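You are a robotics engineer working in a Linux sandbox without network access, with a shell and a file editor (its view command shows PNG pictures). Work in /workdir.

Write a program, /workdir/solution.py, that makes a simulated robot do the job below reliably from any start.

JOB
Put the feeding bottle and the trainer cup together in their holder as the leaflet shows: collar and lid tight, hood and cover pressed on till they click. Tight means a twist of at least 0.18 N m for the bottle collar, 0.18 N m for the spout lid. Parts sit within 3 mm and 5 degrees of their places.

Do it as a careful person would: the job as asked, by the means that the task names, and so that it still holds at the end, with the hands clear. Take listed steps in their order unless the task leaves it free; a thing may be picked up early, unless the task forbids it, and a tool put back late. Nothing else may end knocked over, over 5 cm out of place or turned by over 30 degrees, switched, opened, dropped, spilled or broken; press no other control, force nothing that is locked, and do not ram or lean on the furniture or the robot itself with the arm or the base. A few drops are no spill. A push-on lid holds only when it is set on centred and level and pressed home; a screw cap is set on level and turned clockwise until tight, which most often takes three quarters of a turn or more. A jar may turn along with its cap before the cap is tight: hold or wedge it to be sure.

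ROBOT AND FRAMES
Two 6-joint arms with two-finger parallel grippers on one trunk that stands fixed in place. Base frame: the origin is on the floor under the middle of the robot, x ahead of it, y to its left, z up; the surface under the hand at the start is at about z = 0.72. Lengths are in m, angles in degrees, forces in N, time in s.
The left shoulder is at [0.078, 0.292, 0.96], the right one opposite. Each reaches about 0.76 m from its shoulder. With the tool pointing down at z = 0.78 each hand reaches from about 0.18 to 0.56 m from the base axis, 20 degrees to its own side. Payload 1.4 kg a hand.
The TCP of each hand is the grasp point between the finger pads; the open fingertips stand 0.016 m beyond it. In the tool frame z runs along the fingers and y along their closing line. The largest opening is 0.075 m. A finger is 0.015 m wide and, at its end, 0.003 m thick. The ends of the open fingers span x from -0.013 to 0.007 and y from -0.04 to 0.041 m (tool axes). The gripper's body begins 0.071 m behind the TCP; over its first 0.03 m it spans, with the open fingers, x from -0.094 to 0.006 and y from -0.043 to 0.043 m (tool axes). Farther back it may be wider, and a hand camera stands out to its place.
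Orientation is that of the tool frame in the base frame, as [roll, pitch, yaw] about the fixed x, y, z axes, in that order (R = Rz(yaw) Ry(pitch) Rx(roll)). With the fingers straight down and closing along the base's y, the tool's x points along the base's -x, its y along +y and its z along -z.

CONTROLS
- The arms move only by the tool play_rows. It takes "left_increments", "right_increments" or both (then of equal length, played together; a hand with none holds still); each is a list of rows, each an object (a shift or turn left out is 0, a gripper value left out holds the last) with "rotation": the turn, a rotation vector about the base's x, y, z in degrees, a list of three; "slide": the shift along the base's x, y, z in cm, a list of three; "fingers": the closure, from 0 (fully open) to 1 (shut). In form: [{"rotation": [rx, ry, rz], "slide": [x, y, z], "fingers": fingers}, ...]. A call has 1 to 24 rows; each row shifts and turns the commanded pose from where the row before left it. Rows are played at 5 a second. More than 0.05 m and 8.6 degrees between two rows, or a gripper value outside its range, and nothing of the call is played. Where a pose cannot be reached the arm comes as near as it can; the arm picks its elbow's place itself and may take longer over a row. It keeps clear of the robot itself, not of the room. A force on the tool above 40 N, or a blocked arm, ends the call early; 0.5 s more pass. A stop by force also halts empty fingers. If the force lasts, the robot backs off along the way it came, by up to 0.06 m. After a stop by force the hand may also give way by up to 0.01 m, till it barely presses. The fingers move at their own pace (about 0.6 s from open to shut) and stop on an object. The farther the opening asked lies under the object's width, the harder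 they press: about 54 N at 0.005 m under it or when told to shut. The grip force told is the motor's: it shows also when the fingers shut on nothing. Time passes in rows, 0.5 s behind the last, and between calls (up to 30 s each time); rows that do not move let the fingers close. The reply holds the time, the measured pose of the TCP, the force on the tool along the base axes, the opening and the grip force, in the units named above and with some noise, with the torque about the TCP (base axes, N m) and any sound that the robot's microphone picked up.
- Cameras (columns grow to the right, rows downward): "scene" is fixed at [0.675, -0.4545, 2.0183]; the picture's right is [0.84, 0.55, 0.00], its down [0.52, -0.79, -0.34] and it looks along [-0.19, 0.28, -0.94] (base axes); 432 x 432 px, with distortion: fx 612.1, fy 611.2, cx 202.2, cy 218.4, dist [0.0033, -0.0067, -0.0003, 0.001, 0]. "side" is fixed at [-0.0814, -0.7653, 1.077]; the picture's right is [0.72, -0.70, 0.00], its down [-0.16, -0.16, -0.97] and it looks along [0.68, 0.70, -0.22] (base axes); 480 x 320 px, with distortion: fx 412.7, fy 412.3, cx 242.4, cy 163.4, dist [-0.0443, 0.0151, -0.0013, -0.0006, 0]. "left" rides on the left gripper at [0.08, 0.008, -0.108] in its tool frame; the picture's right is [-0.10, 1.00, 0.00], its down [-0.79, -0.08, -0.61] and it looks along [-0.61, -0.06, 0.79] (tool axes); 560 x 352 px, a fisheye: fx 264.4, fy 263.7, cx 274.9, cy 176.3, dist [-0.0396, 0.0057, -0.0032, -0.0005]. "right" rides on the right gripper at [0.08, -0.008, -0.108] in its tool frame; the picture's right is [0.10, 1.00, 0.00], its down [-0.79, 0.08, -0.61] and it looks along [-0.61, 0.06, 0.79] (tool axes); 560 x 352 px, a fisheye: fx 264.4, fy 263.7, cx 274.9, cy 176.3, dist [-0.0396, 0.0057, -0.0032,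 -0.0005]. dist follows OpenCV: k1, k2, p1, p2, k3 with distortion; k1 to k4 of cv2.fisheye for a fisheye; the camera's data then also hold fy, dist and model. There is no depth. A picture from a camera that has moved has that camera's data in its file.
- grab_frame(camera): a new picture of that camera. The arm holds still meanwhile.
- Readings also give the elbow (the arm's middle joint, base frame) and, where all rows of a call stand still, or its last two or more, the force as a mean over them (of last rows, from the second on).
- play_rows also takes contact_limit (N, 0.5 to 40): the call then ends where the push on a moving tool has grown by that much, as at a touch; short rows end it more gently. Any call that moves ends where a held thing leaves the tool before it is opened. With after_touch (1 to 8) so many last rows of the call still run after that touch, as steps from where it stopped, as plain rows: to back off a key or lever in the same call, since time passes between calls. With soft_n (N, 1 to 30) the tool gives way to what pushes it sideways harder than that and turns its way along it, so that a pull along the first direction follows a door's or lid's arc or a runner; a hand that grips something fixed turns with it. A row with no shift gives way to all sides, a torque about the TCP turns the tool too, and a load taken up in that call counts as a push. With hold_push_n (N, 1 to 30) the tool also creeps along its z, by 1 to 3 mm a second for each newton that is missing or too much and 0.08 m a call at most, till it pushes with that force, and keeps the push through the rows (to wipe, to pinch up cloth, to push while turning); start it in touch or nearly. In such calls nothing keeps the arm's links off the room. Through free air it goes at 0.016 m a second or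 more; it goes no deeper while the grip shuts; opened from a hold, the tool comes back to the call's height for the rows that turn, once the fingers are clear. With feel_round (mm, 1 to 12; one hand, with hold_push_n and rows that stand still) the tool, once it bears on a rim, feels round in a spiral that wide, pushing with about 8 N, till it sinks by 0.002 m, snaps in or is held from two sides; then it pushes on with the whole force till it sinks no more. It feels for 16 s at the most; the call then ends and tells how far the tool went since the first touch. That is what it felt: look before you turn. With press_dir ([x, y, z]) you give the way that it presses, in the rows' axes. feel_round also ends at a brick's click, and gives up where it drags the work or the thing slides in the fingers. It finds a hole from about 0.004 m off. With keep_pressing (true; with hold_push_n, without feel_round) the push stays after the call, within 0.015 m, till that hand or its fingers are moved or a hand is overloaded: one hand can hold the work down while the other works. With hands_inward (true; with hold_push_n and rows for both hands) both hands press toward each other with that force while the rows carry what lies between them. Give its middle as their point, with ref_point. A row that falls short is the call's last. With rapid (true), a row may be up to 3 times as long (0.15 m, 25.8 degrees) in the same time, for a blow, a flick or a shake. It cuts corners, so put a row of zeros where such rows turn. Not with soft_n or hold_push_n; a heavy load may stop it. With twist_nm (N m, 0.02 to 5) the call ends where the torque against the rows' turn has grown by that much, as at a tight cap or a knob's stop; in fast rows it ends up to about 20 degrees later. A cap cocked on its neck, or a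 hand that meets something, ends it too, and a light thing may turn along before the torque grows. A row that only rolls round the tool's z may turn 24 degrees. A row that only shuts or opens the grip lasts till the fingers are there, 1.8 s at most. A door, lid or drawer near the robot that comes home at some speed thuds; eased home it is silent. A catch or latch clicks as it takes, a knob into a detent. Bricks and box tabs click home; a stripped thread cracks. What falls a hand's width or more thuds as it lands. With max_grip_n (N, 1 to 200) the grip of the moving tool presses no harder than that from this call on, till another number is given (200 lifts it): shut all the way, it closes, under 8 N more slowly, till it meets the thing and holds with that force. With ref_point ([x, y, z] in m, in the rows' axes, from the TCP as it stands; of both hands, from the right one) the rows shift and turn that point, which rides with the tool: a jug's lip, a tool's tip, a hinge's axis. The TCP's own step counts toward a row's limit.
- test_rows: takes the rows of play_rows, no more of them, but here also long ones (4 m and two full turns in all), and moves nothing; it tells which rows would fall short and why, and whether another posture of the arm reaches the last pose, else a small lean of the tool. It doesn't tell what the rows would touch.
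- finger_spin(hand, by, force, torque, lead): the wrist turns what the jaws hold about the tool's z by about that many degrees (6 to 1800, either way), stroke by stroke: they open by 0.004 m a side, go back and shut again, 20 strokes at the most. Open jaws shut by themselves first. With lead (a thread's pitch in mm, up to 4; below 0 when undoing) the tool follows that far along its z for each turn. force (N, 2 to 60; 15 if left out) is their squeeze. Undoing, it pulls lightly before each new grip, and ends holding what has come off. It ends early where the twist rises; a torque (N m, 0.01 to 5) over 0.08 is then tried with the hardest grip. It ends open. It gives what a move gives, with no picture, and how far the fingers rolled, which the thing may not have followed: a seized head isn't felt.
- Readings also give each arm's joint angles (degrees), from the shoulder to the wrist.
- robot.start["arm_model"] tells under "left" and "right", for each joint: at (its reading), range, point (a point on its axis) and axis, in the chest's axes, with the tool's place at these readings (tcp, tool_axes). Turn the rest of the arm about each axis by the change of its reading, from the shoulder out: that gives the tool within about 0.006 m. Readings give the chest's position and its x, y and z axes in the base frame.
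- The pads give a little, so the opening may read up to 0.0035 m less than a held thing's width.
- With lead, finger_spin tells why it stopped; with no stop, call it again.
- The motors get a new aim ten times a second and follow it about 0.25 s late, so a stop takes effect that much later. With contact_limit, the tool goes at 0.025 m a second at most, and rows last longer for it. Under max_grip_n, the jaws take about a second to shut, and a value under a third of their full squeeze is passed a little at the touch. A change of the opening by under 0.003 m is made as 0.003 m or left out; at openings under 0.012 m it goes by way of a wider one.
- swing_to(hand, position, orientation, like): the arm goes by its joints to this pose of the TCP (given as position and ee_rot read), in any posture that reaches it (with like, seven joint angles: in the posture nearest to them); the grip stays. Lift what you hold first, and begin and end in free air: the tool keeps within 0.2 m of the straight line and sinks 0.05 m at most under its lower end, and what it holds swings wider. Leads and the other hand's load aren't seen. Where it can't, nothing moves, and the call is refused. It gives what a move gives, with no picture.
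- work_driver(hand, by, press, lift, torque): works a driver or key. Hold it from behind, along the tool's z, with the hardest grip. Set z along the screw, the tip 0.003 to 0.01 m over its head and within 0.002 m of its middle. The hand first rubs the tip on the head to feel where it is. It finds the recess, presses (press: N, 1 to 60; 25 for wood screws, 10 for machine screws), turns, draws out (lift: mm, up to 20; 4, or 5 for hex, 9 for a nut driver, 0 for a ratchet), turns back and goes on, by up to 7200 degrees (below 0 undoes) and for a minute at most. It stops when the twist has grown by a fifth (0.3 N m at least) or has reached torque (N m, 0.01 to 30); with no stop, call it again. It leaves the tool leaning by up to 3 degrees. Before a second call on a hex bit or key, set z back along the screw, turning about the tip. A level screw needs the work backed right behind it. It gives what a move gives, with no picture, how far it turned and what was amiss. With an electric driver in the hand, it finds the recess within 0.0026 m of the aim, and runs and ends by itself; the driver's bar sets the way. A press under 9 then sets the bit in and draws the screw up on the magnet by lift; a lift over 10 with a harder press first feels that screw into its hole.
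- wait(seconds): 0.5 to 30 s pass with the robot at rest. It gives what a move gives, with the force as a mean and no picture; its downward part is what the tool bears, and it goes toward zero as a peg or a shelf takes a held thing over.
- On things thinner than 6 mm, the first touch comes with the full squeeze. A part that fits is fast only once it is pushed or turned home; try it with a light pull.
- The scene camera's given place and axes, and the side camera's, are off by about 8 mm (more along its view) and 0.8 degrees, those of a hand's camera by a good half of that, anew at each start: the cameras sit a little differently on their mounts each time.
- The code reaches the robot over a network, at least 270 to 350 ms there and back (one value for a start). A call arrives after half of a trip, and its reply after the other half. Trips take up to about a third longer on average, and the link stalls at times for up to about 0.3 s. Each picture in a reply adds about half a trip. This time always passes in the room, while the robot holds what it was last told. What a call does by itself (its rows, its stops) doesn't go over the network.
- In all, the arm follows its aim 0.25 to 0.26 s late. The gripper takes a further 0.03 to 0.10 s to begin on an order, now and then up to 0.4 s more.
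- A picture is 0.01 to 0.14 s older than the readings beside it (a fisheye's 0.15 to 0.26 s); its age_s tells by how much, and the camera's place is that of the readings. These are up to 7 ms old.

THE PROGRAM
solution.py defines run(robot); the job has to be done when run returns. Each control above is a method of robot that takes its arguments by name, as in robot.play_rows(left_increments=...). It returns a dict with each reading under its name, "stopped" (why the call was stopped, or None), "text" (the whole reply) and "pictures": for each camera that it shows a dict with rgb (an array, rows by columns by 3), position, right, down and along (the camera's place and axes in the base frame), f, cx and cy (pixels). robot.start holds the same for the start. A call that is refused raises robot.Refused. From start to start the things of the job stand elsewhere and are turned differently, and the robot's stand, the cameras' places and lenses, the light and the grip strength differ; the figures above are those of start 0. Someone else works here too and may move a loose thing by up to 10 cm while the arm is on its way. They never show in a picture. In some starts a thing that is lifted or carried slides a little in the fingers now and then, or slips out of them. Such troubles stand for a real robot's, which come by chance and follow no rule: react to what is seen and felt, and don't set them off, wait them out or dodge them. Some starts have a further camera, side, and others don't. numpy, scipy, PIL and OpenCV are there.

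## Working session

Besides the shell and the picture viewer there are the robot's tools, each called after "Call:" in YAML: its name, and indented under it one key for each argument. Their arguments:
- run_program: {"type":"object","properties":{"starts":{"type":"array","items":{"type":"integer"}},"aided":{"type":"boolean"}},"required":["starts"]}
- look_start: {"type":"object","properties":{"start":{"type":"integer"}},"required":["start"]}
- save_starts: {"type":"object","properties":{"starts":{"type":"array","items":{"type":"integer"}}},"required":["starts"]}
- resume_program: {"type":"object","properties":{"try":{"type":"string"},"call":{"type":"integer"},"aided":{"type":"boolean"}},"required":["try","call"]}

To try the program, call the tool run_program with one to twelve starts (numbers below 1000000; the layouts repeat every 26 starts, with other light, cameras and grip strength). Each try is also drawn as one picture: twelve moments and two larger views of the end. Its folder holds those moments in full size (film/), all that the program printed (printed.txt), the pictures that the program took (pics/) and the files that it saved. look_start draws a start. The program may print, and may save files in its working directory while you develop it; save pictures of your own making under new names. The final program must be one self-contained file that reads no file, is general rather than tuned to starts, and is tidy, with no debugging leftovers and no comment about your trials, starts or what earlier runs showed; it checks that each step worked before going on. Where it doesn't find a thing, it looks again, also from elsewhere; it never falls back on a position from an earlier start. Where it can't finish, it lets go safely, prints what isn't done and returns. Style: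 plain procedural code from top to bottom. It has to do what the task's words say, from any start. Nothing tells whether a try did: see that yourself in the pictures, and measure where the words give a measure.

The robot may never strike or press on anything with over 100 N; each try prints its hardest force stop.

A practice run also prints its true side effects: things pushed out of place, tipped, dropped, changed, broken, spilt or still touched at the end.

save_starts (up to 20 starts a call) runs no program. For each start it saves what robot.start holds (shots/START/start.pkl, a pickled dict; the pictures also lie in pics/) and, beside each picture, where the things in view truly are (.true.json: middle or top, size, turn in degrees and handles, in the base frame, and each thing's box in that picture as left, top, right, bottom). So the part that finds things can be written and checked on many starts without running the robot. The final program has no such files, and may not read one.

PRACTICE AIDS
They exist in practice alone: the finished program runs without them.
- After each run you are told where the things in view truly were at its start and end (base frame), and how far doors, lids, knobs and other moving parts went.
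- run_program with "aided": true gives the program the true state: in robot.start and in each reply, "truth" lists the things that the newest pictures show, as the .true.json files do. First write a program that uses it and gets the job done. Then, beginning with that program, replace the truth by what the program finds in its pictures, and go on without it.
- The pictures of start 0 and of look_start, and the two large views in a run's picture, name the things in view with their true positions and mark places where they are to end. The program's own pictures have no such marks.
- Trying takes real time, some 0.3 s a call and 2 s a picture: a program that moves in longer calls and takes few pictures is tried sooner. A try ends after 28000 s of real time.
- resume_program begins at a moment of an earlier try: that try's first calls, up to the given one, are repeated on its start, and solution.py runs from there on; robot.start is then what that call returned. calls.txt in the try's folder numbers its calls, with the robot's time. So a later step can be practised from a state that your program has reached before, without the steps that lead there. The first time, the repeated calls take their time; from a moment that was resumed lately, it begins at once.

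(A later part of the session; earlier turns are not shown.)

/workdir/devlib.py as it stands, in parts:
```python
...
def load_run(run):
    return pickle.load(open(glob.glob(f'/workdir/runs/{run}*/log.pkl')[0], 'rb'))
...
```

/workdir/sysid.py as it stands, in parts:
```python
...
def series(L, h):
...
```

View /workdir/tmp/a.png

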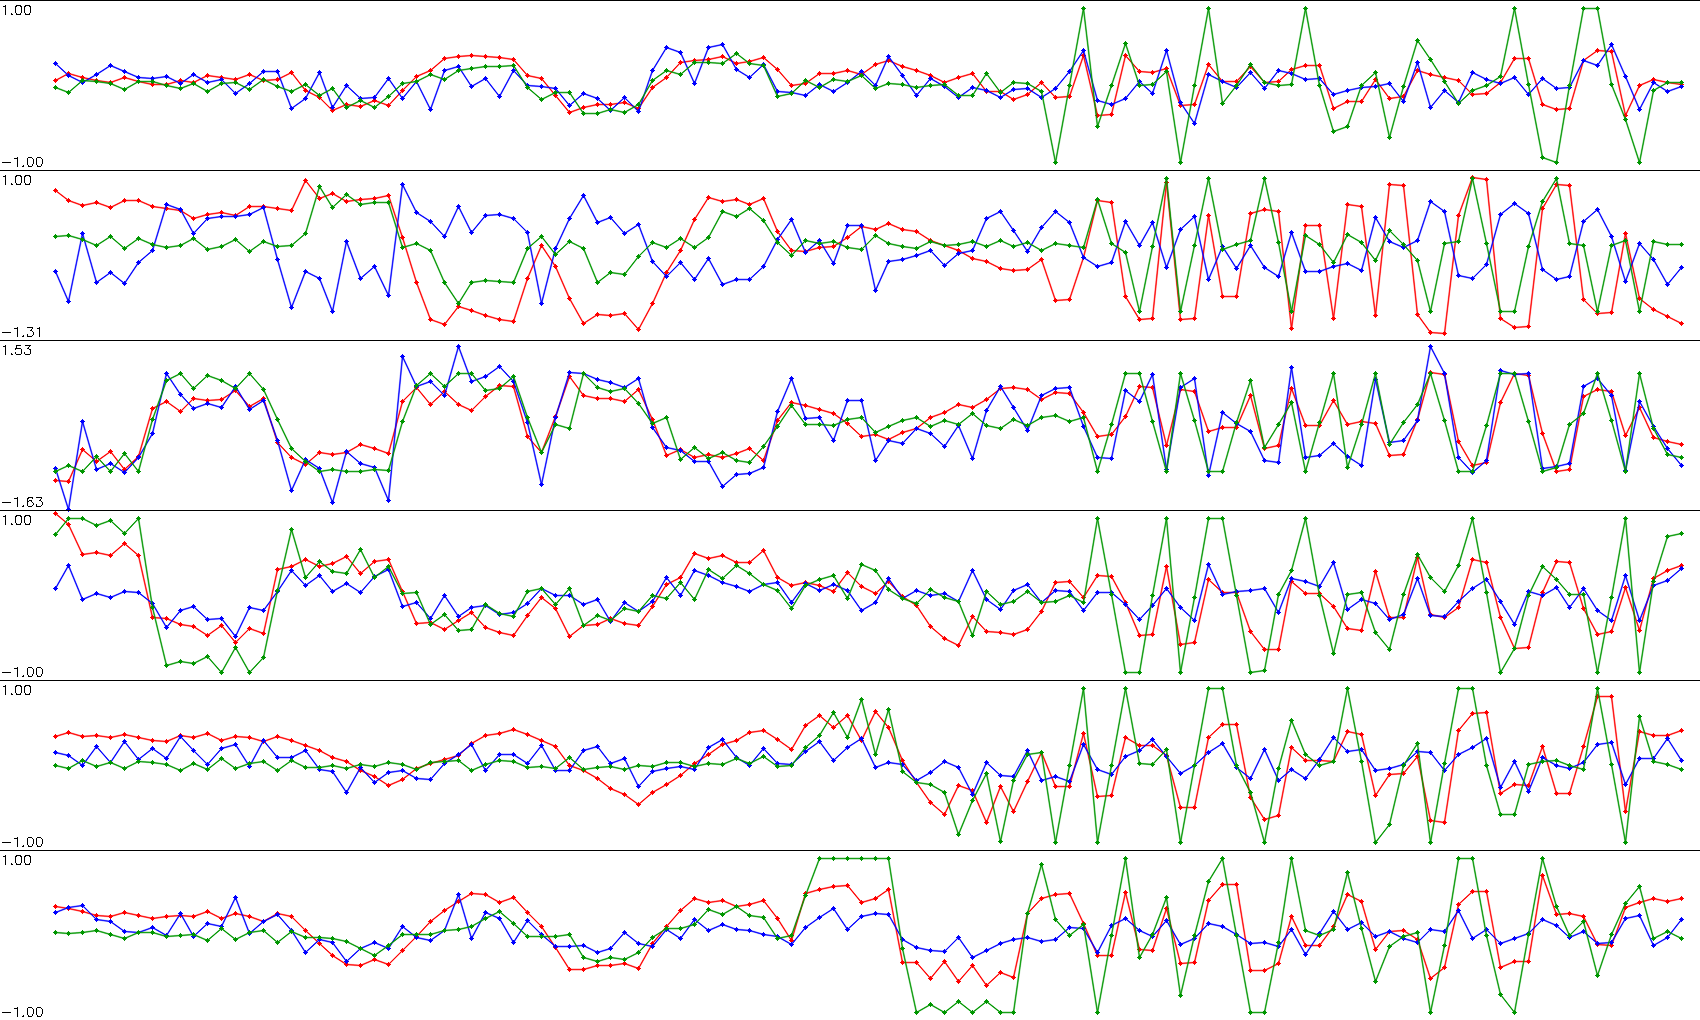

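```bash
cd /workdir; cat > t4.py <<'EOF'
from sysid import *
for run,h in (('009_start0','left'),('009_start7','right'),('011','left'),('010','left')):
    L=load_run(run); S=series(L,h); C={c['n']:c for c in L['calls']}
    W=np.array([np.r_[C[n]['reply'][h+'_wrist_force'],C[n]['reply'][h+'_torque']] for n in S['n']])
    e=S['qc']-S['qm']; Ji=np.linalg.inv(S['J']).transpose(0,2,1)
    m=(S['n']>3)&((S['n']<48)|(run!='010'))
    for sl in (slice(0,3),slice(3,6)):
        A=np.concatenate([-Ji*e[:,None,:],Ji],2)[m][:,sl].reshape(-1,12); y=W[m][:,sl].ravel()
        k=np.linalg.lstsq(A,y,rcond=None)[0]; print(run,k[:6],'res',(A@k-y).reshape(-1,3).std(0),y.reshape(-1,3).std(0))
EOF
python3 t4.py
```

```text
009_start0 [28.88 22.86 26.4  -4.42 -2.16  7.23] res [1.46 0.94 0.73] [2.79 1.79 1.08]
009_start0 [ 1.84 -0.41  0.4   1.34  1.58  3.53] res [0.02 0.03 0.02] [0.03 0.03 0.04]
009_start7 [32.85 29.01 14.53 -3.72 -0.98  2.45] res [1.99 1.1  0.93] [3.61 1.9  1.26]
009_start7 [-1.06  0.42 -0.13  1.14  2.3   4.07] res [0.02 0.03 0.02] [0.03 0.04 0.04]
011 [ 23.73  19.66   8.04   2.05 -16.56  14.34] res [2.15 1.42 1.22] [2.42 1.65 1.47]
011 [-7.   -0.64  0.01  1.48  2.38  3.06] res [0.03 0.03 0.03] [0.04 0.04 0.03]
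010 [ 24.68  55.7   34.65 -24.1   31.14  14.55] res [1.44 1.09 1.22] [1.44 1.29 9.27]
010 [ 4.45 -1.42 -0.25  1.14  1.17  2.04] res [0.03 0.03 0.03] [0.03 0.04 0.03]
```

```bash
cd /workdir; ls; wc -l src/*.py *.py; cat src/a_geom.py src/b_shapes.py
```

```text
base.py
build.py
bundle.py
cam0.py
dev.py
devlib.py
ffit.py
kfit.py
kin.py
mont.py
off.py
pics
probe1.py
probe2.py
runs
s1.py
s2.py
s3.py
shapes0.py
shots
show.py
solution.py
src
start0
sysid.py
sysid2.py
t1.py
t2.py
t3.py
t4.py
t_col.py
t_dbg.py
t_find.py
t_log.py
tmp
trace.txt
   186 src/a_geom.py
    72 src/b_shapes.py
   107 src/c_edges.py
   360 src/d_belief.py
   155 src/e_motion.py
   163 src/f_job.py
    42 base.py
    13 build.py
    60 bundle.py
     9 cam0.py
   112 dev.py
    26 devlib.py
    51 ffit.py
    26 kfit.py
    32 kin.py
     8 mont.py
    38 off.py
    21 probe1.py
    19 probe2.py
     5 s1.py
    20 s2.py
    27 s3.py
    36 shapes0.py
    10 show.py
  1165 solution.py
    35 sysid.py
    21 sysid2.py
     8 t1.py
     5 t2.py
    10 t3.py
     9 t4.py
    21 t_col.py
    18 t_dbg.py
    27 t_find.py
    32 t_log.py
  2949 total
import numpy as np
import cv2
from numpy.linalg import inv as inverse
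from scipy.ndimage import gaussian_filter1d, maximum_filter
from scipy.spatial import ConvexHull
from scipy.spatial.transform import Rotation

UP = np.array([0.0, 0.0, 1.0])


# ---------------------------------------------------------------- poses (4 x 4 matrices)

def unit(v):
    return v / (np.linalg.norm(v, axis=-1, keepdims=True) + 1e-12)


def turn(vector):
    return Rotation.from_rotvec(vector).as_matrix()


def pose(position=(0, 0, 0), rotation=np.eye(3)):
    T = np.eye(4)
    T[:3, :3], T[:3, 3] = rotation, position
    return T


def apply(T, points):
    return np.asarray(points) @ T[:3, :3].T + T[:3, 3]


def nudged(T, step):
    """T shifted by step[:3] and turned about its own origin by the rotation vector step[3:]."""
    return pose(T[:3, 3] + step[:3], turn(step[3:]) @ T[:3, :3])


def step_between(A, B):
    """The step that nudges A onto B."""
    return np.r_[B[:3, 3] - A[:3, 3], Rotation.from_matrix(B[:3, :3] @ A[:3, :3].T).as_rotvec()]


def raised(T, height):
    return pose(T[:3, 3] + height * UP, T[:3, :3])


def yaw_turn(degrees):
    return turn(np.radians(degrees) * UP)


def lean_of(T):
    return np.degrees(np.arccos(np.clip(T[2, 2], -1, 1)))


def yaw_of(T):
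    return np.degrees(np.arctan2(T[1, 0], T[0, 0]))


def wrapped(degrees, period=360):
    return (degrees + period / 2) % period - period / 2


# ---------------------------------------------------------------- cameras

def camera_pose(pic):
    u, _, v = np.linalg.svd(np.c_[pic["right"], pic["down"], pic["along"]])
    return pose(pic["position"], u @ v)


def project(pic, X):
    """Pixels of points given in the camera's frame."""
    k, x, y, z = pic["dist"], X[..., 0], X[..., 1], X[..., 2]
    if pic["model"] == "fisheye":
        r = np.hypot(x, y) + 1e-12
        angle = np.minimum(np.arctan2(r, z), 1.6)
        a2 = angle * angle
        scale = angle * (1 + a2 * (k[0] + a2 * (k[1] + a2 * (k[2] + a2 * k[3])))) / r
        x, y = x * scale, y * scale
    else:
        x, y = x / np.maximum(z, 1e-3), y / np.maximum(z, 1e-3)
        r2 = np.minimum(x * x + y * y, 1.0)
        scale = 1 + r2 * (k[0] + r2 * (k[1] + r2 * k[4]))
        x, y = (x * scale + 2 * k[2] * x * y + k[3] * (r2 + 2 * x * x),
                y * scale + 2 * k[3] * x * y + k[2] * (r2 + 2 * y * y))
    return np.stack([pic["cx"] + pic["f"] * x, pic["cy"] + pic["fy"] * y], -1)


def in_picture(pic, uv, margin=3):
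    height, width = pic["rgb"].shape[:2]
    inside = (uv[..., 0] > margin) & (uv[..., 0] < width - 1 - margin) & (uv[..., 1] > margin) & (uv[..., 1] < height - 1 - margin)
    if pic["model"] == "fisheye":
        inside &= np.hypot(uv[..., 0] - pic["cx"], uv[..., 1] - pic["cy"]) < 0.475 * width - margin
    return inside


def pixels_at(image, uv):
    """Bilinear samples of a float32 image at pixel positions of any shape."""
    flat = uv.reshape(-1, 2).astype(np.float32)
    padded = np.vstack([flat, np.zeros((-len(flat) % 512 or 512, 2), np.float32)]).reshape(-1, 512, 2)
    values = cv2.remap(image, padded, None, cv2.INTER_LINEAR, borderMode=cv2.BORDER_REPLICATE)
    return values.reshape((-1,) + image.shape[2:])[:len(flat)].reshape(uv.shape[:-1] + image.shape[2:])


# ---------------------------------------------------------------- solids, their outlines and their shadows

def turned(profile, colour, at=(0, 0, 0), axis=(0, 0, 1), creases=(), outlined=True):
    """A solid of revolution. The profile (radius, height in mm) runs up the outside and down the inside."""
    axis = unit(np.array(axis, float))
    across = unit(np.cross([0.6, 0.8, 0], axis))
    frame = pose(np.array(at) / 1000, np.c_[across, np.cross(axis, across), axis])
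    return dict(profile=np.array(profile) / 1000, frame=frame, colour=colour, creases=creases, outlined=outlined)


def rod(a, b, radius, colour):
    along = np.subtract(b, a)
    return turned([(radius, 0), (radius, np.linalg.norm(along))], colour, a, along)


def block(corners, colour, outlined=True):
    """A convex solid, given by its corners in mm."""
    corners = np.array(corners, float) / 1000
    hull = ConvexHull(corners)
    edges = [(*np.delete(face, k), i, j) for i, face in enumerate(hull.simplices) for k, j in enumerate(hull.neighbors[i])
             if i < j and hull.equations[i, :3] @ hull.equations[j, :3] < 0.9999]
    return dict(corners=corners, planes=hull.equations, edges=edges, frame=np.eye(4), colour=colour, outlined=outlined)


def box(xs, ys, zs, colour, outlined=True):
    return block([(x, y, z) for x in xs for y in ys for z in zs], colour, outlined)


def outline(solid, eye, spacing):
    """Points where a solid may show an edge to the eye, as rows: point, tangent, outward direction, is a crease."""
    rows = [np.zeros((0, 11))]

    def add(points, tangent, outward, crease, tag):
        n = len(points)
        rows.append(np.c_[points, np.broadcast_to(tangent, (n, 3)), np.broadcast_to(outward, (n, 3)), np.broadcast_to(crease, n), np.broadcast_to(tag, n)])

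    def add_line(a, b, outward, tag):
        n = int(np.linalg.norm(b - a) / spacing + 0.5)
        s = (np.arange(n) + 0.5) / max(n, 1)
        add(a + s[:, None] * (b - a), unit(b - a), outward, 0, tag + s)

    if "corners" in solid:
        facing = solid["planes"] @ np.r_[eye, 1] > 0
        for e, (a, b, i, j) in enumerate(solid["edges"]):
            if facing[i] != facing[j]:
                add_line(solid["corners"][a], solid["corners"][b], unit(solid["planes"][i, :3] + solid["planes"][j, :3]), e)
        return np.vstack(rows)
    r, z = solid["profile"].T
    nr, nz = unit(np.c_[np.diff(z), -np.diff(r)]).T
    distance, bearing = np.hypot(*eye[:2]) + 1e-9, np.arctan2(eye[1], eye[0])
    for i in range(len(nr)):
        grazing = (r[i] - nz[i] * (eye[2] - z[i]) / nr[i]) / distance if nr[i] > 0.1 else 2
        for a in bearing + np.array([-1, 1]) * np.arccos(grazing) if abs(grazing) < 1 else ():
            c, s = np.cos(a), np.sin(a)
            add_line(np.array([r[i] * c, r[i] * s, z[i]]), np.array([r[i + 1] * c, r[i + 1] * s, z[i + 1]]), [nr[i] * c, nr[i] * s, nz[i]], i)
    for i in range(1, len(nr)):
        n = int(2 * np.pi * r[i] / spacing) + 1
        a = bearing + 2 * np.pi * np.arange(n) / n
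        c, s = np.cos(a), np.sin(a)
        below, above = (nr[j] * (distance * np.cos(a - bearing) - r[i]) + nz[j] * (eye[2] - z[i]) > 0 for j in (i - 1, i))
        convex = nr[i - 1] * nz[i] - nz[i - 1] * nr[i] > 0
        keep = (below != above) & convex | below & above & (i in solid["creases"])
        c, s, mr, mz = c[keep], s[keep], nr[i - 1] + nr[i], nz[i - 1] + nz[i]
        add(np.c_[r[i] * c, r[i] * s, z[i] + 0 * c], np.c_[-s, c, 0 * c], unit(np.c_[mr * c, mr * s, mz + 0 * c]), (below & above)[keep], i)
    return np.vstack(rows)


def ray_hits(solid, eye, rays):
    """How far each ray from the eye goes before it meets the solid (inf where it misses)."""
    with np.errstate(all="ignore"):
        if "corners" in solid:
            slope = rays @ solid["planes"][:, :3].T
            t = -(solid["planes"] @ np.r_[eye, 1]) / slope
            near, far = np.where(slope < 0, t, 0).max(1), np.where(slope > 0, t, np.inf).min(1)
            return np.where(near < far, near, np.inf)
        r, z = solid["profile"].T
        rise = np.where(abs(np.diff(z)) < 1e-5, 1e-5, np.diff(z))
        k = np.diff(r) / rise
        at_eye, growth = r[:-1] + k * (eye[2] - z[:-1]), rays[:, 2:] * k
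        a = (rays[:, :2] ** 2).sum(1, keepdims=True) - growth ** 2
        b = rays[:, :2] @ eye[:2, None] - at_eye * growth
        root = np.sqrt(b * b - a * (eye[:2] @ eye[:2] - at_eye ** 2))
        t = np.stack([(-b - root) / a, (-b + root) / a])
        part = (eye[2] + t * rays[:, 2:] - z[:-1]) / rise
        return np.where((t > 0) & (part >= 0) & (part <= 1), t, np.inf).min((0, 2))


# ---------------------------------------------------------------- the things of the job (mm, origin in the middle of the foot)

WHITE, GREY, DARK, BACKDROP = (1.0, 1.0, 1.0), (0.7, 0.7, 0.7), (0.33, 0.33, 0.33), (0.88, 0.88, 0.88)
GREEN, PINK, PURPLE = (0.3, 0.62, 0.17), (0.95, 0.47, 0.66), (0.66, 0.45, 0.85)
SKY, BLUE, AMBER, ORANGE = (0.36, 0.56, 0.8), (0.12, 0.38, 0.76), (0.8, 0.52, 0.17), (1.0, 0.52, 0.14)
HANDLE = [(35.4, -0.3), (49, -3.1), (55, -14.1), (53.9, -27.9), (46, -41)]

SHAPES = {
    "tray": [box((-106.5, 106.5), (-276, 276), (-5, -0.05), DARK, False),
             turned([(9, 0), (9, 34.7), (0, 34.7)], DARK, (72, 30, 0)),
             turned([(15.7, 0), (15.7, 50), (23.1, 51), (23.1, 59.4), (0, 59.4)], DARK, (40, -228, 0)),
             *[rod((s * 106.5, -268, 2.1), (s * 106.5, 268, 2.1), 4.4, DARK) for s in (-1, 1)],
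             *[rod((-98, s * 276.1, 2.1), (98, s * 276.1, 2.1), 4.4, DARK) for s in (-1, 1)]],
    "holder": [box((-36.7, 36.7), (-90, 90), (3.6, 4.3), WHITE),
               turned([(31.1, 4), (31.1, 22.2), (28.4, 22.2), (28.4, 4)], WHITE, (0, 52, 0)),
               turned([(33.2, 4), (33.2, 22.2), (30.5, 22.2), (30.5, 4)], WHITE, (0, -52, 0)),
               turned([(0, 5), (24, 5), (24, 5.1), (0, 5.1)], GREEN, (0, -52, 0))],
    "bottle": [turned([(0, 0.8), (25, 0.8), (25.9, 4.8), (25.9, 103), (22.2, 107.2), (18.2, 113.5), (18.2, 128), (15.3, 128), (15.3, 113)], GREY)],
    "vent": [turned([(0, 0), (4, 0), (4, 66.5), (13.5, 72.5), (14.6, 78.5), (17.8, 78.5), (17.8, 80.6), (8.5, 80.6), (8.5, 89.9), (0, 89.9)], BLUE)],
    "teat": [turned([(0, 1.5), (17.9, 1.5), (17.9, 2.8), (13.5, 2.8), (13.5, 13.5), (11.8, 18.2), (6.6, 25.9), (5.7, 31.9), (5.6, 38.3),
                     (4.7, 41), (0, 41)], AMBER)],
    "collar": [turned([(0, 0.3), (24.5, 0.3), (24.5, 18.4), (19.6, 18.4), (19.6, 22.7), (18, 24), (14.1, 24), (14.1, 16), (19, 16), (19, 0.3)],
                      WHITE, creases=(6,))],
    "hood": [turned([(0, 0.5), (23.8, 0.5), (23.6, 13.1), (21.6, 26.2), (19.9, 37.6), (15.9, 45), (0, 45)], SKY)],
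    "cup": [turned([(0, 1.5), (27, 1.5), (27.9, 4.8), (27.9, 67.7), (25.3, 68.9), (22.2, 68.9), (22.2, 90), (19.5, 90), (19.5, 3), (0, 3)],
                   GREEN, creases=(7,))],
    "ring": [turned([(23.4, 2), (23.4, 0.3), (28.3, 0.3), (28.3, 4.6), (23.4, 4.6), (23.4, 2)], ORANGE),
             *[box((s * 27, s * 37), (-5.6, 5.6), (0.3, 4.6), ORANGE) for s in (-1, 1)],
             *[rod((s * a[0], 0, a[1]), (s * b[0], 0, b[1]), 4.8, ORANGE) for s in (-1, 1) for a, b in zip(HANDLE, HANDLE[1:])]],
    "lid": [turned([(0, 1), (28, 1), (28, 22.2), (23.2, 22.2), (23.2, 26.5), (14.4, 30.1), (0, 30.1)], PINK, creases=(2, 4)),
            turned([(12, 30), (7.5, 49), (0, 49)], WHITE, outlined=False)],
    "cover": [turned([(0, 0.6), (27.3, 0.6), (27.3, 12.7), (24.7, 21.6), (21.5, 29.7), (18.9, 34.2), (0, 34.2)], PURPLE)],
}
PARTS = ["bottle", "vent", "teat", "collar", "hood", "cup", "ring", "lid", "cover"]
HANDS = ["left", "right"]
TABLE, TRAY_TOP = 0.72, 0.725
HOLDER_ON_TRAY = (-0.03, 0, 0)
RING_POST, RING_ON_POST, RING_ON_HANDLES = (0.04, -0.228, 0), 0.055, 0.044
LEAFLET = np.array([(0.13 + 0.39 * z, y, z) for z in np.arange(0, 0.28, 0.02) for y in np.arange(-0.46, 0.46, 0.02)])

# Sections through a finger, in the tool's frame: z, x of its far and near edge, y of its inner and outer face.
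FINGER = [(16, 0.5, 5, 0, 2.5), (10.4, -7.6, 6.3, 0, 3.1), (-14, -29.3, 7.2, 0.7, 6.9), (-44, -56, 7.7, 2.5, 18.5), (-71, -80, 8, 0, 24)]
PALM = [box((-94, 8), (-50, 50), (-105, -68), DARK, False), box((-10, 8), (-45, 45), (-70, -50), DARK, False)]
WRIST = [box((-85, -5), (-40, 40), (-260, -100), DARK, False), box((-10, 100), (-24, 24), (-130, -90), DARK, False)]


def gripper_solids(opening):
    solids = []
    for side in (-1, 1):
        sections = [[(x, side * (500 * opening + y), z) for x in (far, near) for y in (inner, outer)] for z, far, near, inner, outer in FINGER]
        solids += [block(sections[0] + sections[1] + sections[2], DARK), block(sections[2] + sections[3], DARK),
                   block(sections[3] + sections[4], DARK, False)]
    return solids + PALM


def surface_points(solids):
    points = []
    for solid in solids:
        if "corners" in solid:
            for a, b in (solid["corners"][list(edge[:2])] for edge in solid["edges"]):
                points.append(np.linspace(a, b, int(np.linalg.norm(b - a) / 0.012) + 2))
            continue
        for a, b in zip(solid["profile"], solid["profile"][1:]):
            for r, z in np.linspace(a, b, int(np.linalg.norm(b - a) / 0.008) + 2):
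                angles = np.linspace(0, 2 * np.pi, int(r * 900) + 1, endpoint=False)
                points.append(apply(solid["frame"], np.c_[r * np.cos(angles), r * np.sin(angles), z + 0 * angles]))
    return np.vstack(points)


SURFACE = {name: surface_points(solids) for name, solids in SHAPES.items()}
```

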